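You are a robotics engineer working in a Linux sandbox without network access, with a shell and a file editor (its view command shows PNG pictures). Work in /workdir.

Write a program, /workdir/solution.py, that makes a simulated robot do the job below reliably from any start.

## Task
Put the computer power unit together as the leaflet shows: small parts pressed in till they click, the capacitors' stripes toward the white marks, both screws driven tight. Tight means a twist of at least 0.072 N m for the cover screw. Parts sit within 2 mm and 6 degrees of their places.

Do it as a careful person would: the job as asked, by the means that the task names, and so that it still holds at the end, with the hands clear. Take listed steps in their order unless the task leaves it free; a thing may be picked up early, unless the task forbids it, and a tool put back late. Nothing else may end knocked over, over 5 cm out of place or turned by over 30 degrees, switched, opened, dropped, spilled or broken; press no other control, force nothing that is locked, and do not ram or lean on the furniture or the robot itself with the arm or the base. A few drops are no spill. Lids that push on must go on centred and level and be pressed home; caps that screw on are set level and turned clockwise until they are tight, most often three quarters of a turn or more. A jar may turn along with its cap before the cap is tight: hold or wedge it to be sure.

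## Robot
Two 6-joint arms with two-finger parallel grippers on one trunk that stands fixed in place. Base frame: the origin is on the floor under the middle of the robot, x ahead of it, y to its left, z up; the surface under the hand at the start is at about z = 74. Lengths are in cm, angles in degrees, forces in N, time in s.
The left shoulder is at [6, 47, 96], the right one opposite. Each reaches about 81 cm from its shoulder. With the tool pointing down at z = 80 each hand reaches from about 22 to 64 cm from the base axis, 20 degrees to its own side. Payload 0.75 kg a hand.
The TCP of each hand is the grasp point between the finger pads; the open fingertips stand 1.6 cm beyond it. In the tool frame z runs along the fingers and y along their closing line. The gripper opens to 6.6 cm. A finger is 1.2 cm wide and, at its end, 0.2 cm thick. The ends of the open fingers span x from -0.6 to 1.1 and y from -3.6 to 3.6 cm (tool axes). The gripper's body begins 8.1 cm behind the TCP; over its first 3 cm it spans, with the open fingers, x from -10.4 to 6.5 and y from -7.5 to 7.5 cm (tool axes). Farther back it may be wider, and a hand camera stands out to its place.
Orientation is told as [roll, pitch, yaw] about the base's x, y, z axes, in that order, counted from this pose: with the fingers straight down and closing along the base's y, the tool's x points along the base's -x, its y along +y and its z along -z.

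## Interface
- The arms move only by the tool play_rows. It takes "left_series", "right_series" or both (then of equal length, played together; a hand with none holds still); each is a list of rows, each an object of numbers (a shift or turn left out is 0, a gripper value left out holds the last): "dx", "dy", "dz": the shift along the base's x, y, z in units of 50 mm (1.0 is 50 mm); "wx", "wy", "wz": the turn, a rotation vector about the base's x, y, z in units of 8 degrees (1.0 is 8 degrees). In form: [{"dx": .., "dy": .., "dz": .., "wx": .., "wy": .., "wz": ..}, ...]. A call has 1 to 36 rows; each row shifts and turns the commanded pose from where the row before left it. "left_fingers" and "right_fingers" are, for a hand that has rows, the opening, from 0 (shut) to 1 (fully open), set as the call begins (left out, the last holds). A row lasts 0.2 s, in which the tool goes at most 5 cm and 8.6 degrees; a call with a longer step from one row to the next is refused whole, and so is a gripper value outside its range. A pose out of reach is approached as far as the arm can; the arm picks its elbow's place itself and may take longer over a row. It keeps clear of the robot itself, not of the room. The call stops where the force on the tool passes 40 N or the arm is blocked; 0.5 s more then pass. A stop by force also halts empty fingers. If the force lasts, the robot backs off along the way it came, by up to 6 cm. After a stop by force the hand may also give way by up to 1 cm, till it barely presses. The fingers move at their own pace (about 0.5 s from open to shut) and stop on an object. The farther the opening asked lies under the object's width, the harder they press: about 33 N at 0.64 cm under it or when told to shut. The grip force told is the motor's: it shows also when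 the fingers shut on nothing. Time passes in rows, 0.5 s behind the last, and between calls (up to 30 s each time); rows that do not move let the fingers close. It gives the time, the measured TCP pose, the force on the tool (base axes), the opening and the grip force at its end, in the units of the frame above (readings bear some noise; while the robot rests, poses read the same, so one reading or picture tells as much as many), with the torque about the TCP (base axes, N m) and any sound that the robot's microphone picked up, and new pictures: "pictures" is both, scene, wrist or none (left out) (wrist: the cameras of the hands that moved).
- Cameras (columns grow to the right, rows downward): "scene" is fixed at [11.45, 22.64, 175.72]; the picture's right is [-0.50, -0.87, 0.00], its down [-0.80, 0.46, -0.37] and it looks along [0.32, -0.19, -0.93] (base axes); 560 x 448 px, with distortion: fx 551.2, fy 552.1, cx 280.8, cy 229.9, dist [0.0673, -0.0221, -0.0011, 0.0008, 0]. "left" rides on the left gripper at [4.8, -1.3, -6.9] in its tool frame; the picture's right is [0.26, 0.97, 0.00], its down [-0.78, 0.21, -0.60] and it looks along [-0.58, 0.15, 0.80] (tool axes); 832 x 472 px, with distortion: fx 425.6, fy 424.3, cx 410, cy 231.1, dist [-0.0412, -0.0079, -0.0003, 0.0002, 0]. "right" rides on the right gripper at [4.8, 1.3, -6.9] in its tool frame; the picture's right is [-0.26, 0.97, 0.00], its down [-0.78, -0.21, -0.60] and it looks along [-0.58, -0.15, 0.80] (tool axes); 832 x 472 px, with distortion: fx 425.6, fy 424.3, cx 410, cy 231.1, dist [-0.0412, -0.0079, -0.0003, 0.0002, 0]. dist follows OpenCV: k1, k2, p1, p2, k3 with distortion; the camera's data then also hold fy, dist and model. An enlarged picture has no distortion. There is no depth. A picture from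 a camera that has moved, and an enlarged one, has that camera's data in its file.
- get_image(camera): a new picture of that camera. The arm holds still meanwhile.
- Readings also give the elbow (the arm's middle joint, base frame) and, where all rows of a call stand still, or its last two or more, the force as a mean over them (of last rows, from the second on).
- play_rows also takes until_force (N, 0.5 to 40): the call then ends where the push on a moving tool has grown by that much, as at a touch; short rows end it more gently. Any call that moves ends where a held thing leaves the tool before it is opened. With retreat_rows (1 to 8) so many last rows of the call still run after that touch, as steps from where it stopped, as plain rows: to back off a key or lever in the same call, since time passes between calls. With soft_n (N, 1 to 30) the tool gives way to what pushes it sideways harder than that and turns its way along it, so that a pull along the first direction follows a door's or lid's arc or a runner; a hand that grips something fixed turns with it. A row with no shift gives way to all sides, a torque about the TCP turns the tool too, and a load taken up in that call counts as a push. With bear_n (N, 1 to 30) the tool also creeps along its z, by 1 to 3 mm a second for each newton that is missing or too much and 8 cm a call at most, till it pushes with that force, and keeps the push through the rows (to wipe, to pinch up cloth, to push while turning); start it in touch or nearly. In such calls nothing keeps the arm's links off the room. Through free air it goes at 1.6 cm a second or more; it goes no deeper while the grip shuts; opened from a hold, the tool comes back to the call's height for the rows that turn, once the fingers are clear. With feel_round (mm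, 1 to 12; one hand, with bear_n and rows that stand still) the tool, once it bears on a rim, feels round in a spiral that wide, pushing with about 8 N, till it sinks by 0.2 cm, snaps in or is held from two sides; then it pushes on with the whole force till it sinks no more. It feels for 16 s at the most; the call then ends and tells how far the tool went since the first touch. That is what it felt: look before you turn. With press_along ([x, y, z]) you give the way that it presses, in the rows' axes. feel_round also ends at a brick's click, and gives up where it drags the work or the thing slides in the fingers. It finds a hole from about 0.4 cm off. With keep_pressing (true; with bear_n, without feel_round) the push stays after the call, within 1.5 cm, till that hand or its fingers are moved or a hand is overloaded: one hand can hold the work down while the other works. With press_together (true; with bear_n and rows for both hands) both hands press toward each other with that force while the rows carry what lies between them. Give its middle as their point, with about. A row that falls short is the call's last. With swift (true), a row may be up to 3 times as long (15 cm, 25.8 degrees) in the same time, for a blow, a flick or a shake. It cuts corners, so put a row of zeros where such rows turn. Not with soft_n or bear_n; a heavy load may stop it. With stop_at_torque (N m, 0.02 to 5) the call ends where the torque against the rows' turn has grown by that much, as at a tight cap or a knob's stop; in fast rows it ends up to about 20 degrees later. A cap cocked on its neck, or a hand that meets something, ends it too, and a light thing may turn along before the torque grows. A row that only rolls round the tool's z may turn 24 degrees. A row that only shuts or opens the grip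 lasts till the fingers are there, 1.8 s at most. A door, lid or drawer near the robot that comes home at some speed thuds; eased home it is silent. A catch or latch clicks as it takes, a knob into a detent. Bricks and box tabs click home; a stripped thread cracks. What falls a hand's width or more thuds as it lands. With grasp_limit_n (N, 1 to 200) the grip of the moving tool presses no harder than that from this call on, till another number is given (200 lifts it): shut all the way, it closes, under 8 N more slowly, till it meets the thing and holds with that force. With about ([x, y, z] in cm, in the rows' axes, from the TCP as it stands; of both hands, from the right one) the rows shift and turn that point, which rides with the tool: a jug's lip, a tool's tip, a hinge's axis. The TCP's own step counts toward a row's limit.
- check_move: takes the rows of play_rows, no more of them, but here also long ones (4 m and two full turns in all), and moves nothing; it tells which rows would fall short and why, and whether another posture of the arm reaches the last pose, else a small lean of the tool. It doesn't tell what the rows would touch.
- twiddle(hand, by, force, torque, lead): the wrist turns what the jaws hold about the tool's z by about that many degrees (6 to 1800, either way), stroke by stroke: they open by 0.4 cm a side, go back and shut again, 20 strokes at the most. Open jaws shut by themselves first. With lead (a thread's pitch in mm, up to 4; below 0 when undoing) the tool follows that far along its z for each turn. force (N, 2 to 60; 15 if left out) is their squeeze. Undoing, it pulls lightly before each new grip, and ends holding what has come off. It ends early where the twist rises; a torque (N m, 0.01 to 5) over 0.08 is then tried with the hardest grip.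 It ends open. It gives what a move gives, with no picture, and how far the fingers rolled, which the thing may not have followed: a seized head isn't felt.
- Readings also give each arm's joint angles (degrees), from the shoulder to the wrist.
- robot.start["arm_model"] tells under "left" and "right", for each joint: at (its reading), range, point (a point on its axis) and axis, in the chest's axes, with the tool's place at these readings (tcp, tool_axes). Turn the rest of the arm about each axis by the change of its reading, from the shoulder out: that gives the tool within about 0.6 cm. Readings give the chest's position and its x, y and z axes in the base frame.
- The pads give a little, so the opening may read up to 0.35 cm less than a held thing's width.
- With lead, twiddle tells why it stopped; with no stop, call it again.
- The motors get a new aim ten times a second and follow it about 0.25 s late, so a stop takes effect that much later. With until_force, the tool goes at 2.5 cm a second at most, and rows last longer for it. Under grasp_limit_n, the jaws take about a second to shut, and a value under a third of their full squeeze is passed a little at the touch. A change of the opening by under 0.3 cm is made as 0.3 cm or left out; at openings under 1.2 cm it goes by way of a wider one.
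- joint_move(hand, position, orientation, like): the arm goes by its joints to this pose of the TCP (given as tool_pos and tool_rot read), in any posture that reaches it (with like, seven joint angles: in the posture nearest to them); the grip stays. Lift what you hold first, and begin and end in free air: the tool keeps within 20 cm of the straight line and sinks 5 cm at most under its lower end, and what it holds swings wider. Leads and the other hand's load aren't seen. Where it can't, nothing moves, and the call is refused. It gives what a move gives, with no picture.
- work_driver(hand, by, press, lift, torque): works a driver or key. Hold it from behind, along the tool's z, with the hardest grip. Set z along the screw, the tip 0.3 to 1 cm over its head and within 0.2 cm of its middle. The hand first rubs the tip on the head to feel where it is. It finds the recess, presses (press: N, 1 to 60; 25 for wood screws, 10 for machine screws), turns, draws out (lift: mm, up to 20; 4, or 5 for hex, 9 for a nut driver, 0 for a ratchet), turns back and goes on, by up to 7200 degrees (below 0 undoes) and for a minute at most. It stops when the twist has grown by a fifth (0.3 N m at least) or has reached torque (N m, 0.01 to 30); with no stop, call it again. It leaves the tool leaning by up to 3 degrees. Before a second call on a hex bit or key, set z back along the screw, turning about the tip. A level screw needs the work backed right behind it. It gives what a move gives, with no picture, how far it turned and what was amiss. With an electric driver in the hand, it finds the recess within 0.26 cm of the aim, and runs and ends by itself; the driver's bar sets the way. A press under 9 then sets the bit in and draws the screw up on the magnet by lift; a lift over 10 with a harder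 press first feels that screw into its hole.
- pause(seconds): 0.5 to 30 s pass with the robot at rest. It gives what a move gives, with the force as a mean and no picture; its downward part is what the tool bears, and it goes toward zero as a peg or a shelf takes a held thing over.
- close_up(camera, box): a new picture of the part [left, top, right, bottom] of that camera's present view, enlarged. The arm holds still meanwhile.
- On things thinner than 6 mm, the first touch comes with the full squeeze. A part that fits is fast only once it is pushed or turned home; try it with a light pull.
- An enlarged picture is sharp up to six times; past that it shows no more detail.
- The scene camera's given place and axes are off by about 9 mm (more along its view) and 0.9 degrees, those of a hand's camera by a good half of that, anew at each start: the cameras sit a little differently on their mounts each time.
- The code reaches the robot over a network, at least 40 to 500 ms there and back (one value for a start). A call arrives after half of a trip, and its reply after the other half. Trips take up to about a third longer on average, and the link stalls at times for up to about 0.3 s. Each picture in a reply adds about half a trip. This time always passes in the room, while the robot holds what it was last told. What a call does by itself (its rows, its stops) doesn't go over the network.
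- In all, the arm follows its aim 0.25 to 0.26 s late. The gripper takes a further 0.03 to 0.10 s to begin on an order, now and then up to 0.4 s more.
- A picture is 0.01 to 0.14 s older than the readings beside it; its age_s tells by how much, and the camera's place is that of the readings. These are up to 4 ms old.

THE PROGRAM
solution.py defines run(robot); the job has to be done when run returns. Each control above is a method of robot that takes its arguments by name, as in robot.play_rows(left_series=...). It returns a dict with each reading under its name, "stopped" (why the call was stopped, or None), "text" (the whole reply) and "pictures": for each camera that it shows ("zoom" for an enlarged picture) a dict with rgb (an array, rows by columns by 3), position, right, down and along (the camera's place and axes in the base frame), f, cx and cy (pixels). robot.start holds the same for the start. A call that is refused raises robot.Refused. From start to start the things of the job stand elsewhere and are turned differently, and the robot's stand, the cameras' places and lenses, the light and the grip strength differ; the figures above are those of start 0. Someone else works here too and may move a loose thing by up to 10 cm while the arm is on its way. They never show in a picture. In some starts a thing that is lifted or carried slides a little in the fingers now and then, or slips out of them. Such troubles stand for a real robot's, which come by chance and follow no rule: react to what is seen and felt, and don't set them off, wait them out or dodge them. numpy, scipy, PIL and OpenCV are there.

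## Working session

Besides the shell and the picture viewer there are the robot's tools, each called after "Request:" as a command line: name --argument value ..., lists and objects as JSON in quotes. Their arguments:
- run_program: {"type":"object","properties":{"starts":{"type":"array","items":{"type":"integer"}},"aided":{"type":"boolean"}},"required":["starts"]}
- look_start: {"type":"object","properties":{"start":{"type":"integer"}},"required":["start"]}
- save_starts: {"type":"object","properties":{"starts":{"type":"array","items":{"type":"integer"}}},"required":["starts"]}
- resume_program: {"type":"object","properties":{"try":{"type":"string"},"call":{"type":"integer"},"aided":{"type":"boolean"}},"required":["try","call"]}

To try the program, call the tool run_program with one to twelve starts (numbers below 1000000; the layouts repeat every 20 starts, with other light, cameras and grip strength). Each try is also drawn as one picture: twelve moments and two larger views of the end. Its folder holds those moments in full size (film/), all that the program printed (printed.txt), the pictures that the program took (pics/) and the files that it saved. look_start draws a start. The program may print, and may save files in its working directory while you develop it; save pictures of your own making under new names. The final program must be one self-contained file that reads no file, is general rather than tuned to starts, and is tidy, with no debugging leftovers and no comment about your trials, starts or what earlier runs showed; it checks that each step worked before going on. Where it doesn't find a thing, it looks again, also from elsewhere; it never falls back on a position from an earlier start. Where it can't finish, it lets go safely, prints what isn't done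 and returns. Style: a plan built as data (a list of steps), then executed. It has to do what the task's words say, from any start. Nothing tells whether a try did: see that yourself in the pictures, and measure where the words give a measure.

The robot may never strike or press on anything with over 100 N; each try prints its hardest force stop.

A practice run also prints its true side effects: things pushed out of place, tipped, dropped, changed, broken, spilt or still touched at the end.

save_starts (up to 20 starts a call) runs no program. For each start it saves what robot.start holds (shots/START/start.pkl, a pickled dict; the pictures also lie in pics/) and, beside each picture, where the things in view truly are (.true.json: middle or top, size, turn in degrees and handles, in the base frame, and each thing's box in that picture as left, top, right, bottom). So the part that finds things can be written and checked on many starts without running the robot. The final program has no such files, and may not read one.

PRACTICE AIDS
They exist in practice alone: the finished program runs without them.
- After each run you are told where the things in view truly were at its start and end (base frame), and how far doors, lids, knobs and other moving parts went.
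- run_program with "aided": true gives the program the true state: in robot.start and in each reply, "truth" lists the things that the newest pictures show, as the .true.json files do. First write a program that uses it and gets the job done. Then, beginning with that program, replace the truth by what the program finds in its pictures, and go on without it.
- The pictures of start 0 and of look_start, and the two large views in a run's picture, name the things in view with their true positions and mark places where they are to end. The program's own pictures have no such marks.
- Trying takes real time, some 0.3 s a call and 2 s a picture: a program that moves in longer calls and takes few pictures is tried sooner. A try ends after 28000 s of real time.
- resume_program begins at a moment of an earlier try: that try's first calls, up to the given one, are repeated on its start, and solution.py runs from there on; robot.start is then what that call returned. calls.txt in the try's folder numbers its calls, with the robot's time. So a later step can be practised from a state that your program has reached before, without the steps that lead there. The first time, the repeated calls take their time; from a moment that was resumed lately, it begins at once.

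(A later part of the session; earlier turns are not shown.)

```bash
cd /workdir && cat src/i_grasp.py src/f_terrain.py
```

```text
# ---------------------------------------------------------------- choosing grasps

# The fingers close on point along one of the axes, or turned from it by one of the skews about the way up.
# Their tips go one of the depths past it, with the pads off centre by one of the slides, and they lean
# about the closing line by up to lean. They need a span between them, and end up a width apart.
Grip = namedtuple('Grip', 'point axes width depths lean slides up skews', defaults=((0.0,), Z, (0,)))
Grasp = namedtuple('Grasp', 'tool point axis width span cost')
Move = namedtuple('Move', 'arm grasp target final')

BESIDE_STRIPE = [turn(angle * Z) @ Y for angle in (0, -15, 15, -30, 30, -45, 45)]
GRIPS = {
    'board': [Grip((-0.09, -0.64, 2.9), [X], 2.92, (0.7,), 45)],
    'fuse': [Grip((0, 0, 0), [turn(angle * Y) @ X for angle in (0, -10, 10, -20, 20)], 0.62, (0.45, 0.2), 30)],
    'choke': [Grip((0, 0, 1.95), [X], 2.66, (0.5, 0.25, 0.1), 45), Grip((0, 0, 2.75), [Y], 1.1, (1.05, 0.75, 0.5), 30)],
    'card': [Grip((0, 0, 3.7), [X], 0.52, (0.7, 0.14), 45)],
    'capacitor': [Grip((0, 0, 3.0), BESIDE_STRIPE, 2.14, (0.6, 0.35), 45)],
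    'fan': [Grip((0, 0, 7.5), [Y], 2.52, (0.5, 0.25), 45)],
    'cover': [Grip((0, 0, 8.7), [X], 4.25, (0.65, 0.45), 37.5)],
    'screw': [Grip((0, 0, 1.33), [X], 0.9, (0.3, 0.2), 0, (0.0, -0.3, 0.3))],
}
PAD_MIDDLE, FINGER_END, LEAST_PLAY = 0.3, 1.6, 0.35
FINGERTIP = np.array([PAD_MIDDLE, 0, FINGER_END])
STEEPEST_LEAN, RESTAGING, CRAMPED = 60, 2.5, 5.0
COVER_SEAT = (0, 0, 0.73)


def is_upright(place):
    return place[2, 2] > 0.9


def grips_on(kind, place, rough):
    """The grips on a part. One that lies can also be taken across and along, or roughly across."""
    grips, mesh, up = GRIPS[kind], MESHES[kind], place[2, :3]
    if is_upright(place):
        return grips
    across, along = unit(np.cross(up, Z)), unit(Z - up * up[2])
    top = grips[0]._replace(axes=[across], width=np.ptp(mesh.points @ across), lean=STEEPEST_LEAN, up=up)
    if not rough:
        return [*grips, top, top._replace(point=mesh.middle, axes=[along], width=np.ptp(mesh.points @ along))]
    points = [top.point] + [(0, 0, 2.0), (0, 0, 0.9)] * (kind == 'capacitor')
    rolled = [turn(angle * along) @ across for angle in range(-21, 22, 7)]
    return [top._replace(point=point, axes=rolled, depths=(0.35, 0.2, 0.05), skews=range(-40, 41, 8)) for point in points]


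def grasps_of(kind, place, rough=False):
    """Poses of the tool in a part's own axes."""
    grasps = []
    for grip in grips_on(kind, place, rough):
        leans = np.arange(-grip.lean, grip.lean + 1, 7.5)
        for axis, lean, sign, skew in itertools.product(grip.axes, leans, (1, -1), grip.skews):
            side, along = sign * axis, turn(lean * axis) @ unit(axis * (axis @ grip.up) - grip.up)
            rotation = turn(skew * grip.up) @ np.c_[np.cross(side, along), side, along]
            span = grip.width + MESHES[kind].radius * abs(skew) / 72
            for (rank, depth), slide in itertools.product(enumerate(grip.depths), grip.slides):
                tool = pose(grip.point - rotation @ (FINGERTIP + (slide, 0, -depth)), rotation)
                cost = 0.3 * rank + abs(slide) + (skew / 20)**2
                grasps.append(Grasp(tool, np.array(grip.point), side, grip.width, span, cost))
    return grasps


def grasp_costs(arm, terrain, places, grasps, lift):
    """How awkward each grasp is for a part at each of these places; infinite where it cannot be."""
    tools = places[:, None] @ np.array([grasp.tool for grasp in grasps])
    leans = np.degrees(np.arccos(np.clip(-tools[..., 2, 2], -1, 1)))
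    cost = (leans / 45)**4 + (leans / 60)**2 + (tools[..., 2, 1] / 0.4)**2
    cost[(leans > STEEPEST_LEAN + 5) | (np.abs(tools[..., 2, 1]) > 0.4)] = np.inf
    for tool in arm.failed_poses:
        cost[(np.abs(tools - tool)[..., :3].max((-1, -2)) < 0.1) & (np.abs(tools - tool)[..., 3].max(-1) < 1.5)] += 3
    spans = np.array([grasp.span for grasp in grasps]) + np.zeros(cost.shape)
    for span in np.unique(spans):
        rows, columns = np.nonzero(np.isfinite(cost) & (spans == span))
        for first in range(0, len(rows), 2000):
            mine = rows[first:first + 2000], columns[first:first + 2000]
            cost[mine] += stance_costs(arm, terrain, tools[mine], min(span + 2 * LEAST_PLAY, FULL_OPENING), lift)
    return cost


def stance_costs(arm, terrain, tools, opening, lift):
    """How awkward and how cramped each of a stack of tool poses is, to be held and to be lifted from."""
    joints = arm.joints_for(tools)
    cost = 0.5 * (strain(joints) + strain(arm.joints_for(tools + lift * np.outer(np.r_[Z, 0], (0, 0, 0, 1)))))
    outline = hand_outline(opening)
    fine = np.flatnonzero(np.isfinite(cost))
    cost[fine[terrain.forearm_clearance(arm, joints[fine]) < 0]] = np.inf
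    cramped = np.flatnonzero(np.isfinite(cost))
    for extra, penalty in ((2, 0.3), (1, 1.0), (0, 4.0), (-1, np.inf)):
        raised = outline - np.outer(outline[:, 3] == 0, (0, 0, 0.8 * (MARGINS[max(extra, 0)] - MARGINS[0]), 0))
        cramped = cramped[terrain.clearance(tools[cramped], raised, extra) < 0]
        cost[cramped] += penalty
    return cost


def staging_places(kind, terrain, place):
    """Poses in which a part can be set down on free stretches of the bench: as it rests now, or stood up."""
    rests = [lying(kind, place[:3, :3])] * (not is_upright(place)) + [rest for rest in LOOSE[kind][1] if is_upright(rest)]
    free = cv2.distanceTransform(np.uint8(np.abs(terrain.heights) < 0.05), cv2.DIST_L2, 3) * terrain.CELL
    free, places = np.minimum(cv2.blur(free, (5, 5)), 4.5), []
    points = surface_points(MESHES[kind], 60)[0]
    while True:
        _, room, _, (column, row) = cv2.minMaxLoc(free)
        if room < 1.8:
            return np.array(places).reshape(-1, 4, 4)
        cv2.circle(free, (column, row), 55, 0, -1)
        spot = (*(terrain.CORNER + terrain.CELL * np.array([row, column])), 0)
        for place in [pose(spot, turn(yaw * Z)) @ rest for rest in rests for yaw in range(0, 360, 20)]:
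            if terrain.grown[(2, *terrain.cells(carry(place, points)))].max() < 0.8 * MARGINS[2] + 0.05:
                places.append(place)


def costs_for_both(scene, places, grasps, lift=3.0, **changes):
    """The costs of grasps for the left arm and, in further columns, for the right one."""
    return np.hstack([grasp_costs(arm, scene.terrain(arm, **changes), places, grasps, lift) for arm in scene.arms.values()])


def roomy_opening(grasp):
    """How far the fingers open for a grasp where nothing is in their way."""
    return min(1.3 * grasp.span + 1.3, FULL_OPENING)


def cheapest_move(scene, here, grasps, targets, ways, finals):
    """The cheapest of some ways, by target and grasp, that keeps the arm off the robot's body; None if there is none."""
    for _ in range(150):
        row, column = np.unravel_index(np.argmin(ways), ways.shape)
        arm, grasp = list(scene.arms.values())[column // len(grasps)], grasps[column % len(grasps)]
        if np.isinf(ways[row, column]):
            break
        if abs(arm.opening - roomy_opening(grasp)) > 0.3:
            arm.set_opening(roomy_opening(grasp))
        if not arm.may_reach(arm.joints_for(here @ grasp.tool)):
            ways[:, column] = np.inf
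        elif not arm.may_reach(arm.joints_for(targets[row] @ grasp.tool)):
            ways[row, column] = np.inf
        else:
            return Move(arm, grasp, targets[row], row < finals)
    return None


def plan_move(scene, name, goals, lift):
    """The first move on the cheapest way of a part to one of its goals, set down in between where need be."""
    def onward(place):
        return 0 if is_upright(place) or kind in ('screw', 'card') else np.inf

    kind, here = kind_of(name), scene.pose_of(name)
    grasps = grasps_of(kind, here)
    taking = np.tile([grasp.cost for grasp in grasps], len(SIDES))
    start = costs_for_both(scene, here[None], grasps)[0] + taking
    ends = costs_for_both(scene, goals, grasps, lift, without=[name], added=[(MESHES[kind], goals[0])])
    targets, ways = goals, start + ends + onward(here)
    if start.min() > CRAMPED and not is_upright(here):
        return None
    if ways.min() > start.min() + ends.min() + RESTAGING:
        places = staging_places(kind, scene.terrain(scene.arms['left'], [name]), here)
        stops = costs_for_both(scene, places, grasps, without=[name])
        stops += 0.01 * np.linalg.norm(places[:, :3, 3] - here[:3, 3], axis=1)[:, None]
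        again = stops + taking + RESTAGING
        rest = direct = (again + ends.min(0)).min(1) + [onward(place) for place in places]
        for _ in range(2):
            rest = np.minimum(direct, (again + (stops + rest[:, None]).min(0, initial=np.inf)).min(1))
        targets, ways = np.vstack([goals, places]), np.vstack([ways, start + stops + rest[:, None]])
    return cheapest_move(scene, here, grasps, targets, ways, len(goals))


def plan_fetch(scene, name):
    """The easiest way just to take a part up, if there is one."""
    here = scene.pose_of(name)
    grasps = grasps_of(kind_of(name), here) + grasps_of(kind_of(name), here, True)
    ways = costs_for_both(scene, here[None], grasps) + np.tile([grasp.cost for grasp in grasps], len(SIDES))
    return cheapest_move(scene, here, grasps, [here], ways, 0)


def handiness(scene, name, places):
    """For each place, the cost of the easiest square grasp on a part there once the unit is shut."""
    shut = [(MESHES['cover'], scene.pose_of('case') @ pose(COVER_SEAT))]
    gone = [name, 'board', 'fan', 'cover']
    return np.array([costs_for_both(scene, place[None], grasps_of(kind_of(name), place), without=gone, added=shut).min()
                     for place in places])
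# ---------------------------------------------------------------- keeping clear

MARGINS = np.array([0.1, 0.2, 0.4, 0.8, 1.5, 2.5, 4.5])


def lattice(xs, ys, zs, spacing):
    """Points on the faces of a box."""
    axes = [np.linspace(a, b, int(math.ceil((b - a) / spacing)) + 1) for a, b in (xs, ys, zs)]
    points = corners(*axes)
    return points[((points == points.min(0)) | (points == points.max(0))).any(1)]


def finger_outline():
    """Points on the finger of the +y side, with the grade of margin that each needs."""
    points = []
    for z in (1.6, 1.25, 0.9, 0.45, 0.0, -0.6, -1.2, -2.0, -2.8, -3.6):
        part = (1.6 - z) / 5.2
        for x in np.linspace(-0.2 - 1.8 * part, 0.8 + 1.2 * part, 3 + int(3 * part)):
            points += [(x, y, z, 0 if z > -0.1 else 1) for y in (0.5 * part, 0.16 + 2.25 * part)]
    knuckle = lattice((-2.8, 2.8), (0.55, 3.2), (-7.0, -4.5), 1.4)
    return np.vstack([points, np.c_[knuckle, np.full(len(knuckle), 2)]])


FINGER = finger_outline()
PALM = np.vstack([np.c_[points, np.full(len(points), grade)] for points, grade in (
    (lattice((-3.1, 3.1), (-7.5, 7.5), (-9.6, -7.2), 1.6), 3),
    (lattice((3.1, 6.5), (-2.6, 2.6), (-9.6, -6.9), 1.8), 3),
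    (lattice((-2.1, 2.1), (-2.1, 2.1), (-2.3, 0), 1.5) @ turn(-25 * Y) + (-8.25, 0, -10.4), 3),
    (lattice((-3.0, 3.0), (-3.0, 3.0), (-22.0, -10.0), 3.0), 4))])


def hand_outline(opening):
    finger = FINGER + (0, opening / 2, 0, 0)
    return np.vstack([finger, finger * (1, -1, 1, 1), PALM])


def surface_points(mesh, count):
    """Points strewn evenly over a mesh, the face of each, and the area that each stands for."""
    a, b, c = (mesh.points[mesh.faces[:, k]] for k in range(3))
    areas = np.cumsum(np.linalg.norm(np.cross(b - a, c - a), axis=1) / 2)
    face = np.searchsorted(areas, (np.arange(count) + 0.5) / count * areas[-1])
    u, v = np.sqrt(np.arange(count) * 0.7549 % 1)[:, None], (np.arange(count) * 0.5698 % 1)[:, None]
    return a[face] * (1 - u) + b[face] * u * (1 - v) + c[face] * u * v, face, areas[-1] / count


class Terrain:
    """How high things stand over each spot. What clears it may also rise straight up."""

    CELL, CORNER, SHAPE = 0.1, np.array([-40.0, -60.0]), (800, 1200)

    def __init__(self, things):
        heights = np.full(self.SHAPE, -1.2, np.float32)
        tops = np.vstack([carry(place, mesh.points)[mesh.faces[mesh.normals @ place[2, :3] > -0.01]]
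                          for mesh, place in things])
        outlines = np.rint((tops[..., 1::-1] - self.CORNER[::-1]) / self.CELL * 16).astype(np.int32)
        levels = tops[..., 2].max(1)
        for k in np.argsort(levels):
            cv2.fillConvexPoly(heights, outlines[k], float(levels[k]), shift=4)
        self.heights, self.grown = heights, np.empty((len(MARGINS), *self.SHAPE), np.float32)
        reached = 0
        for grade, margin in enumerate(MARGINS):
            for reached in range(reached + 1, round(margin / self.CELL) + 1):
                shape = cv2.MORPH_CROSS if reached % 2 else cv2.MORPH_RECT
                heights = cv2.dilate(heights, cv2.getStructuringElement(shape, (3, 3)))
            self.grown[grade] = heights + 0.8 * margin

    def cells(self, points):
        cells = np.clip((points[..., :2] - self.CORNER) / self.CELL + 0.5, 0, np.subtract(self.SHAPE, 1)).astype(int)
        return cells[..., 0], cells[..., 1]

    def room(self, points, grades):
        """How far each point lies over the terrain grown by the margin of its grade."""
        return points[..., 2] - self.grown[(np.clip(grades, 0, len(MARGINS) - 1), *self.cells(points))]

    def clearance(self, tools, outline, extra=0):
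        """The least room of an outline, for each of a stack of poses."""
        points = outline[:, :3] @ np.swapaxes(tools[:, :3, :3], 1, 2) + tools[:, None, :3, 3]
        return self.room(points, outline[:, 3].astype(int) + extra).min(1)

    def forearm_clearance(self, arm, joints):
        swing, upper = np.radians(arm.kinematics.sense * joints[:, 0]), np.radians(joints[:, 1] + UPPER_ARM_BEND)
        lower = np.radians(joints[:, 1] + joints[:, 2])
        along = np.linspace(0.3, 1.0, 6) * FOREARM
        out = UPPER_ARM * np.sin(upper)[:, None] + np.sin(lower)[:, None] * along
        up = UPPER_ARM * np.cos(upper)[:, None] + np.cos(lower)[:, None] * along
        points = np.stack([out * np.cos(swing)[:, None], out * np.sin(swing)[:, None], up - 2.0], -1)
        return self.room(carry(arm.ends()[0], points + arm.kinematics.shoulder), 6).min(1)

    def in_sight(self, eyes, target):
        """Whether the target can be seen from each of these places."""
        rays = eyes - target
        steps = np.arange(1.0, 20.0, 0.2)[:, None, None] * rays / np.linalg.norm(rays, axis=1, keepdims=True) + target
        return (steps[..., 2] > self.heights[self.cells(steps)]).all(0)


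def strain(joints):
    """How awkward postures are; infinite where the arm cannot hold them or steer well."""
    with np.errstate(invalid='ignore'):
        slack = np.minimum(joints - JOINT_LOW, JOINT_HIGH - joints).min(-1)
        stretch = joints[..., 2] - UPPER_ARM_BEND
        usable = (slack > 3) & (stretch > 14) & (joints[..., 4] > 12)
        cost = (np.maximum(35 - stretch, 0) / 20)**2 + (np.maximum(30 - joints[..., 4], 0) / 18)**2
        cost += (np.maximum(15 - slack, 0) / 12)**2 + (joints[..., 3] / 150)**2
    return np.where(usable, cost, np.inf)


def eased(count):
    return (1 - np.cos(np.linspace(0, np.pi, count + 1)[1:])) / 2


def straight(arm, start, end, pace=1.0):
    """Joint angles along the straight line between two poses, a row apart."""
    step = gap(start, end)
    count = int(1.6 * max(norm(step[:3]) / pace, norm(step[3:]) / (3 * pace))) + 1
    return arm.joints_for(np.array([nudged(start, step * part) for part in eased(count)]))


def arch(start, end, rise):
    """Joint angles from one posture to another, with the shoulder raised on the way."""
    count = int(1.6 * max(np.abs((end - start) * (2.2, 2.2, 1.5, 1, 1, 0.7)).max() / 9, rise / 3)) + 2
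    parts = eased(count)
    path = start + parts[:, None] * (end - start)
    lift = rise * 2 * np.sqrt(parts * (1 - parts))
    path[:, 1] -= lift
    path[:, 4] = np.clip(path[:, 4] + lift * np.cos(np.radians(path[:, 3])), 5, JOINT_HIGH[4] - 3)
    return path


def way_to(arm, goal, terrain, outline):
    """Joint angles that lead to a pose: straight up, over everything, and straight down.

    Where the arm does not reach high enough for that, the hand leans as it rises.
    """
    def stairs(tool, margin, lean):
        lifts = np.array([0.0, 1.5, 3.0, 5.0, 7.0, 9.0, 12.0, 15.0, 18.0, 22.0])
        across = np.cross(Z, unit(tool[:3, 3] - carry(arm.ends()[0], arm.kinematics.shoulder)))
        tools = np.array([nudged(tool, lift * np.r_[Z, lean * across]) for lift in lifts])
        joints = arm.joints_for(tools)
        fine = (joints[:, 2] > UPPER_ARM_BEND + 12) & (joints > JOINT_LOW).all(1) & (joints < JOINT_HIGH).all(1)
        fine = (fine | (lifts == 0)) & np.isfinite(joints).all(1) & (terrain.clearance(tools, outline, margin) > 0)
        return list(zip(lifts[fine], tools[fine], joints[fine]))[:3]

    start = arm.tool()
    for leans, (near, far) in itertools.product([(0, 0), (-0.7, 0), (0, -0.7)], [(2, 3), (2, 2), (1, 2), (1, 1), (0, 1), (0, 0)]):
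        choices = [(up[0] + down[0] + 0.7 * rise, up, down, rise) for up in stairs(start, near, leans[0])
                   for down in stairs(goal, near, leans[1]) for rise in (0, 4, 8, 13, 19, 27)]
        for _, up, down, rise in sorted(choices, key=lambda choice: choice[0]):
            path = arch(up[2], down[2], rise)
            dense = np.linspace(np.vstack([up[2], path[:-1]]), path, 3, endpoint=False).reshape(-1, 6)
            tools = np.array([arm.tool(joints) for joints in dense])
            away = np.minimum(*[np.linalg.norm(tools[:, :3, 3] - end[1][:3, 3], axis=1) for end in (up, down)]) > 4
            if (terrain.clearance(tools, outline, near).min() > -0.1 and terrain.forearm_clearance(arm, dense).min() > 0
                    and (terrain.clearance(tools, outline, far)[away] > 0).all()):
                return [*(straight(arm, start, up[1]) if up[0] else ()), *path,
                        *(straight(arm, down[1], goal) if down[0] else ())]
    return None
```

```bash
cd /workdir && cat src/d_vision.py
```

```text
# ---------------------------------------------------------------- seeing
# Things are found by drawing their meshes as a camera should see them and moving
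# them until the drawn edges lie on the edges in the picture.

# A mesh that rides on the pose named frame; a blind one only hides what is behind it.
Body = namedtuple('Body', 'mesh frame offset blind', defaults=(np.eye(4), False))
# A belief that frame lies at mean, relative to parent; spread is the covariance in the parent's axes.
Belief = namedtuple('Belief', 'frame parent mean spread')

OPPONENT = np.array([[0.3, 0.3, 0.3], [1.0, 0.0, -1.0], [0.58, -1.16, 0.58]], np.float32)
PAINT_RGB = np.array([paint[:3] for paint in PAINTS.values()], np.float32)
PAINT_SURE = np.array([paint[3] for paint in PAINTS.values()])


def tones(rgb):
    """Brightness and two hues on a log scale, where casts and shadows are mere offsets."""
    return np.log(np.asarray(rgb, np.float32) + 14.0) @ OPPONENT.T


def look_up(image, pixels):
    flat = np.asarray(pixels, np.float32).reshape(-1, 2)
    padded = np.zeros((-(-len(flat) // 4096) * 4096 or 4096, 2), np.float32)
    padded[:len(flat)] = flat
    values = cv2.remap(image, padded.reshape(-1, 4096, 2), None, cv2.INTER_LINEAR, borderMode=cv2.BORDER_REPLICATE)
    return values.reshape(len(padded), -1)[:len(flat)].reshape(pixels.shape[:-1] + image.shape[2:])


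def spread_of(*deviations):
    return np.diag(np.square(np.asarray(deviations, float)))


def both(rotation):
    return np.kron(np.eye(2), rotation[:3, :3])


def lever(arm):
    """Takes a step about one point to the same step about a point arm away."""
    result = np.eye(6)
    result[:3, 3:] = np.radians(np.cross(np.eye(3), arm).T)
    return result


class View:
    """A picture without distortion, from a camera that rides at mount on the pose named frame."""

    def __init__(self, picture, frame, mount, bodies=()):
        self.frame, self.mount, self.bodies = frame, mount, list(bodies)
        self.f, self.centre = float(picture['f']), np.array([picture['cx'], picture['cy']], float)
        self.rgb = np.ascontiguousarray(picture['rgb'])
        self.height, self.width = self.rgb.shape[:2]
        self.zoom = math.sqrt(self.f / 425)
        if 'dist' in picture:
            lens = np.array([[self.f, 0, self.centre[0]], [0, picture['fy'], self.centre[1]], [0, 0, 1]])
            ideal = np.array([[self.f, 0, self.centre[0]], [0, self.f, self.centre[1]], [0, 0, 1]])
            maps = cv2.initUndistortRectifyMap(lens, np.asarray(picture['dist'], float), None, ideal,
                                               (self.width, self.height), cv2.CV_32FC1)
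            self.rgb = cv2.remap(self.rgb, *maps, cv2.INTER_CUBIC, borderMode=cv2.BORDER_REPLICATE)
        self.tones = tones(cv2.GaussianBlur(self.rgb.astype(np.float32), (0, 0), 0.7))

    def camera(self, poses):
        return poses[self.frame] @ self.mount

    def pixels(self, local):
        return self.f * local[..., :2] / np.maximum(local[..., 2:], 0.05) + self.centre

    def project(self, poses, points):
        return self.pixels(carry(inverse(self.camera(poses)), points))

    def on_level(self, poses, pixels, height):
        """Where the rays through these pixels meet a level plane."""
        camera = self.camera(poses)
        pixels = np.asarray(pixels, float)
        rays = np.concatenate([(pixels - self.centre) / self.f, np.ones(pixels.shape[:-1] + (1,))], -1) @ camera[:3, :3].T
        return camera[:3, 3] + rays * ((height - camera[2, 3]) / np.minimum(rays[..., 2:], -1e-3))

    def holds(self, pixels, margin=0):
        return ((pixels >= margin) & (pixels <= (self.width - 1 - margin, self.height - 1 - margin))).all(-1)


def ranges(starts, counts):
    """The runs start, start + 1, ... joined, and the run that each number belongs to."""
    run = np.repeat(np.arange(len(counts)), counts)
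    return np.arange(len(run)) + np.repeat(starts - np.cumsum(counts) + counts, counts), run


def rasterize(view, triangles):
    """Index (-1 for none) and depth of the nearest triangle at each pixel."""
    width, height = view.width, view.height
    seen = view.pixels(triangles)
    ahead = triangles[..., 2].min(1) > 0.05
    low, high = seen.min(1), seen.max(1)
    top = np.where(ahead, np.clip(np.ceil(low[:, 1]), 0, height), 0).astype(int)
    bottom = np.where(ahead, np.clip(np.floor(high[:, 1]) + 1, 0, height), height).astype(int)
    borders = np.cross(np.roll(triangles, -1, 1), np.roll(triangles, -2, 1))
    volume = np.einsum('ij,ij->i', triangles[:, 0], borders[:, 0])
    shown = (volume < -1e-9) & (triangles[..., 2].max(1) > 0.05) & ~(ahead & ((high[:, 0] < 0) | (low[:, 0] > width)))
    borders /= np.where(shown, volume, 1.0)[:, None, None]
    rows, face = ranges(top, np.where(shown, bottom - top, 0))
    slope = borders[face, :, 0] / view.f
    level = (borders[face, :, 1] * ((rows - view.centre[1]) / view.f)[:, None] + borders[face, :, 2]
             - slope * view.centre[0])
    slope = np.where(np.abs(slope) < 1e-12, 1e-12, slope)
    crossing = -level / slope
    left = np.clip(np.ceil(np.where(slope > 0, crossing, -1e9).max(1) - 1e-6), 0, width).astype(int)
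    right = np.clip(np.floor(np.where(slope < 0, crossing, 1e9).min(1) + 1e-6) + 1, 0, width).astype(int)
    columns, span = ranges(left, np.maximum(right - left, 0))
    nearness = slope.sum(1)[span] * columns + level.sum(1)[span]
    keys = np.zeros(width * height, np.int64)
    np.maximum.at(keys, (rows * width)[span] + columns, ((nearness * 1e9).astype(np.int64) << 20) + face[span] + 1)
    keys = keys.reshape(height, width)
    return (keys & 0xFFFFF) - 1, 1e9 / np.maximum(keys >> 20, 1e5)


class Drawing:
    """What a view should show, with points sampled along the edges that are in plain sight."""

    def __init__(self, view, bodies, poses, spacing=5.0):
        bodies = bodies + view.bodies
        self.view, self.bodies = view, bodies
        to_camera = inverse(view.camera(poses))
        places = [poses[body.frame] @ body.offset for body in bodies]
        points = [carry(to_camera @ place, body.mesh.points) for body, place in zip(bodies, places)]
        triangles = [p[body.mesh.faces] for body, p in zip(bodies, points)]
        face, self.depth = rasterize(view, np.vstack(triangles))
        upward = np.concatenate([body.mesh.normals @ place[2, :3] for body, place in zip(bodies, places)] + [[1.0]])
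        paint = np.concatenate([body.mesh.paint for body in bodies] + [[list(PAINTS).index('table')]])
        owner = np.repeat(np.r_[np.arange(len(bodies)), -1], [len(t) for t in triangles] + [1])
        self.face_rgb = PAINT_RGB[paint] * (0.62 + 0.38 * np.clip(upward, -0.3, 1.0))[:, None]
        self.face, self.owner, self.paint = face, owner[face], paint[face]
        blind = np.array([body.blind for body in bodies] + [False])
        self.hidden = cv2.dilate(blind[self.owner].astype(np.uint8), np.ones((7, 7), np.uint8)) > 0

        found = [self.sample(k, points[k], triangles[k], spacing) for k, body in enumerate(bodies) if not body.blind]
        body, edge, part, local, direction = (np.concatenate(column) for column in zip(*found))
        at = view.pixels(local)
        along = view.pixels(local + 0.01 * direction) - at
        normal = along[:, ::-1] * (1, -1) / np.maximum(np.linalg.norm(along, axis=1, keepdims=True), 1e-9)
        beside = np.rint(at[:, None] + normal[:, None] * np.array([-2.6, -1.1, 1.1, 2.6])[:, None]).astype(int)
        column, row = beside[..., 0], beside[..., 1]
        faces = face[row, column]
        shade = tones(self.face_rgb)[faces]
        contrast = (shade[:, 2] + shade[:, 3] - shade[:, 0] - shade[:, 1]) / 2
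        strength = np.linalg.norm(contrast, axis=1)
        paints = paint[faces]
        depths = self.depth[row[:, 1:3], column[:, 1:3]]
        stepped = np.abs(depths[:, 0] - depths[:, 1]) > 0.4
        keep = ((depths.max(1) > local[:, 2] * (1 - 2.5 / view.f) - 0.04)
                & (owner[faces[:, 1:3]] == body[:, None]).any(1) & ~self.hidden[row, column].any(1)
                & (paints[:, 0] == paints[:, 1]) & (paints[:, 2] == paints[:, 3])
                & ((strength > 0.08) | stepped))
        unlike = paints[:, 1] != paints[:, 2]
        sure = PAINT_SURE[paints[:, 1:3]].all(1)
        self.trust = np.where(unlike, np.where(sure, 1.0, 0.7), 0.35)[keep]
        self.signed = (sure & (strength > np.where(unlike, 0.15, 0.25)))[keep]
        self.contrast = (np.where(strength[:, None] > 0.08, contrast, X) / np.maximum(strength, 0.08)[:, None])[keep]
        self.contrast /= np.linalg.norm(self.contrast, axis=1, keepdims=True)
        self.body, self.edge, self.part, self.normal = body[keep], edge[keep], part[keep], normal[keep]
        self.frames = np.array([b.frame for b in bodies])[self.body]
        self.anchored = local[keep]
        for frame in set(self.frames):
            mine = self.frames == frame
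            self.anchored[mine] = carry(inverse(to_camera @ poses[frame]), self.anchored[mine])
        self.targets = self.scores = self.fit = None

    def sample(self, index, points, triangles, spacing):
        mesh, view = self.bodies[index].mesh, self.view
        facing = np.einsum('ij,ij->i', np.cross(triangles[:, 1], triangles[:, 2]), triangles[:, 0]) < 0
        sides = facing[mesh.sides]
        edges = np.flatnonzero(np.where(mesh.sharp, sides.any(1), sides[:, 0] != sides[:, 1]))
        a, b = points[mesh.edges[edges, 0]], points[mesh.edges[edges, 1]]
        length = np.linalg.norm(view.pixels(a) - view.pixels(b), axis=1) / spacing
        counts = np.minimum(np.floor(length + (edges * 0.618) % 1), 600).astype(int)
        step, run = ranges(np.zeros(len(edges), int), counts)
        part = (step + 0.5) / counts[run]
        local = a[run] + part[:, None] * (b - a)[run]
        keep = (local[:, 2] > 1.0) & view.holds(view.pixels(local), 5)
        direction = (b - a) / np.maximum(np.linalg.norm(b - a, axis=1, keepdims=True), 1e-9)
        return np.full(keep.sum(), index), edges[run][keep], part[keep], local[keep], direction[run][keep]

    def image(self):
        return self.face_rgb[self.face]

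    def locate(self, poses):
        """The edge points in the world, in the camera's axes and in the picture."""
        world = np.empty_like(self.anchored)
        for frame in set(self.frames):
            mine = self.frames == frame
            world[mine] = carry(poses[frame], self.anchored[mine])
        local = carry(inverse(self.view.camera(poses)), world)
        return world, local, self.view.pixels(local)

    def share(self, frame):
        """For each point: 1 if it rides on the frame, -1 if the camera does, 0 if both or neither."""
        return (self.frames == frame).astype(float) - (self.view.frame == frame)

    def drift(self, poses, local):
        """How each point moves in the picture for a shift in the world."""
        axes = self.view.camera(poses)[:3, :3].T
        return (axes[:2] - (local[:, :2] / local[:, 2:])[:, :, None] * axes[2]) * (self.view.f / local[:, 2])[:, None, None]

    def match(self, poses, reach):
        """Note the likeliest edges in the picture within reach pixels across each point."""
        at = self.locate(poses)[2]
        steps = np.arange(-int(reach) - 2, int(reach) + 3)
        line = at[:, None] + self.normal[:, None] * steps[:, None]
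        along = 1.6 * self.normal[:, None, ::-1] * (1, -1)
        profile = look_up(self.view.tones, np.stack([line - along, line, line + along])).mean(0)
        change = profile[:, 2:] - profile[:, :-2]
        size = np.linalg.norm(change, axis=2)
        agreed = np.einsum('ijk,ik->ij', change, self.contrast)
        response = np.where(self.signed[:, None], agreed - 0.3 * np.sqrt(np.maximum(size**2 - agreed**2, 0)), size)
        before, here, after = response[:, :-2], response[:, 1:-1], response[:, 2:]
        peaks = np.where((here >= before) & (here > after), here - np.where(self.signed, 0.015, 0.03)[:, None], 0)
        best = np.argsort(-peaks, axis=1)[:, :4]
        before, here, after, peaks = (np.take_along_axis(v, best, 1) for v in (before, here, after, peaks))
        offset = steps[2:-2][best] + np.clip((after - before) / np.maximum(2 * (2 * here - before - after), 1e-6), -0.5, 0.5)
        self.targets = np.einsum('ij,ij->i', at, self.normal)[:, None] + offset
        peaks = np.maximum(peaks, 0) * self.view.holds(at, 2)[:, None]
        self.scores = peaks / (peaks + 0.08)

    def pull(self, poses, names, blur):
        """Normal equations of this view for the free poses, with matches weighed at blur pixels."""
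        world, local, at = self.locate(poses)
        misses = self.targets - np.einsum('ij,ij->i', at, self.normal)[:, None]
        width = np.hypot(blur * self.view.zoom, 0.015 * self.view.f / local[:, 2])
        shares = self.scores**2 * np.exp(-0.5 * (misses / width[:, None])**2)
        total = shares.sum(1)
        self.fit = total / (total + 0.06)
        self.miss = (shares * misses).sum(1) / np.maximum(total, 1e-12)
        weight = self.trust * self.fit
        crowd = np.bincount(self.body, weight, len(self.bodies))[self.body]
        self.weight = 0.25 * weight / (1.0 + crowd / 60.0) / width**2
        across = np.einsum('ij,ijk->ik', self.normal, self.drift(poses, local))
        rows = np.hstack([self.share(name)[:, None] * np.c_[across, np.radians(np.cross(world - poses[name][:3, 3], across))]
                          for name in names])
        return rows.T @ (rows * self.weight[:, None]), rows.T @ (self.weight * self.miss)


def belief_pull(belief, poses, names):
    """The miss of a belief and its change with each free pose, in the parent's axes."""
    parent, child = poses[belief.parent], poses[belief.frame]
    axes = both(parent).T
    rows = np.zeros((6, 6 * len(names)))
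    for k, name in enumerate(names):
        if name == belief.frame:
            rows[:, 6 * k:6 * k + 6] = axes
        elif name == belief.parent:
            rows[:, 6 * k:6 * k + 6] = -axes @ lever(child[:3, 3] - parent[:3, 3])
    return axes @ gap(child, parent @ belief.mean), rows


class Fit:
    """Poses that best explain some views, given beliefs about the free ones."""

    def __init__(self, views, bodies, poses, beliefs):
        self.views, self.bodies, self.poses, self.beliefs = views, bodies, dict(poses), beliefs
        self.names = list(dict.fromkeys(belief.frame for belief in beliefs))
        self.drawings, self.spread = [], None

    def draw(self):
        self.drawings = [Drawing(view, self.bodies, self.poses) for view in self.views]
        return self

    def equations(self, blur=None):
        matrix, vector = np.zeros((6 * len(self.names),) * 2), np.zeros(6 * len(self.names))
        for belief in self.beliefs:
            miss, rows = belief_pull(belief, self.poses, self.names)
            weighed = rows.T @ np.linalg.inv(belief.spread)
            matrix, vector = matrix + weighed @ rows, vector + weighed @ miss
        for drawing in self.drawings if blur else ():
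            more = drawing.pull(self.poses, self.names, blur)
            matrix, vector = matrix + more[0], vector + more[1]
        return matrix, vector

    def move(self, step):
        for name, part in zip(self.names, step.reshape(-1, 6)):
            self.poses[name] = nudged(self.poses[name], part)

    def carry_along(self, frame, moved):
        """Put a frame at a new pose, together with the frames that rest on it."""
        change = moved @ inverse(self.poses[frame])
        for name in self.riders(frame):
            self.poses[name] = change @ self.poses[name]

    def riders(self, frame):
        return [frame] + [name for b in self.beliefs if b.parent == frame for name in self.riders(b.frame)]

    def settle(self, reach, finest=0.8):
        for drawing in self.drawings:
            drawing.match(self.poses, reach * drawing.view.zoom)
        for blur in np.geomspace(max(reach / 2.5, finest), max(finest, reach / 10), 8):
            matrix, vector = self.equations(blur)
            self.move(np.linalg.solve(matrix, vector))
        self.spread = np.linalg.inv(matrix)
        return self

    def refine(self, *reaches):
        for reach in reaches:
            self.draw().settle(reach)
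        return self

    def search(self, frame, spread, scales=(6.0, 3.0), tries=1500):
        """Move one pose to the best of many drawn at random, comparing blurred pictures."""
        random = np.random.default_rng(0)
        for scale in scales:
            probes = [self.probe(drawing, frame, scale) for drawing in self.draw().drawings]
            probes = [probe for probe in probes if len(probe[1])]
            if not probes:
                break
            weights = np.linalg.inv(spread)
            steps = random.multivariate_normal(np.zeros(6), spread, tries)
            steps[0] = 0
            for shrink in (0.3, 0.15, 0.07, 0.0):
                score = sum(self.likeness(steps, *probe) for probe in probes) / len(probes)
                score -= 0.002 * np.einsum('ij,jk,ik->i', steps, weights, steps)
                best = steps[np.argsort(-score)[:20]]
                steps = np.vstack([best, np.repeat(best, tries // 40, 0)])
                steps[20:] += shrink * random.multivariate_normal(np.zeros(6), spread, len(steps) - 20)
            self.carry_along(frame, nudged(self.poses[frame], best[0]))
            spread = spread * 0.16
        return self

    def probe(self, drawing, frame, scale):
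        def slopes(image):
            soft = cv2.GaussianBlur(cv2.resize(image, None, fx=0.5, fy=0.5, interpolation=cv2.INTER_AREA), (0, 0), scale / 2)
            slope = np.dstack([cv2.Sobel(soft, cv2.CV_32F, 1, 0), cv2.Sobel(soft, cv2.CV_32F, 0, 1)]) * scale / 8
            return slope / (np.linalg.norm(slope, axis=2, keepdims=True) + 0.06)

        world, local, at = drawing.locate(self.poses)
        share = sum(drawing.share(name) for name in self.riders(frame))
        drift = drawing.drift(self.poses, local) * share[:, None, None]
        motion = np.concatenate([drift, np.radians(np.cross((world - self.poses[frame][:3, 3])[:, None], drift))], 2)
        moving = np.flatnonzero((share != 0) & drawing.view.holds(at, 2))
        moving = moving[::max(1, len(moving) // 400)]
        expected = slopes(tones(drawing.image()))[tuple((at[moving, ::-1] / 2).astype(int).T)]
        seen = np.pad(slopes(drawing.view.tones), ((1, 1), (1, 1), (0, 0)))
        return seen, at[moving], motion[moving], expected * drawing.trust[moving, None]

    @staticmethod
    def likeness(steps, seen, at, motion, expected):
        moved = (at.ravel() + steps @ motion.reshape(-1, 6).T).reshape(len(steps), -1, 2) / 2 + 1.25
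        column = np.clip(moved[..., 0], 0, seen.shape[1] - 1).astype(int)
        row = np.clip(moved[..., 1], 0, seen.shape[0] - 1).astype(int)
        return np.einsum('ijk,jk->i', seen[row, column], expected) / max(np.square(expected).sum(), 1e-6)

    def support(self, *frames):
        """Which share of the edges of some frames' bodies (or of all) was found, and how many there are."""
        found = count = 0.0
        for drawing in self.drawings:
            mine = np.isin(drawing.frames, frames, invert=not frames)
            found += (drawing.trust * drawing.fit)[mine].sum()
            count += drawing.trust[mine].sum()
        return found / max(count, 1.0), count

    def belief(self, frame, parent='world'):
        """What is now known of a frame, relative to a parent."""
        mean = inverse(self.poses[parent]) @ self.poses[frame]
        rows = belief_pull(Belief(frame, parent, mean, None), self.poses, self.names)[1]
        return Belief(frame, parent, mean, rows @ self.spread @ rows.T)
```

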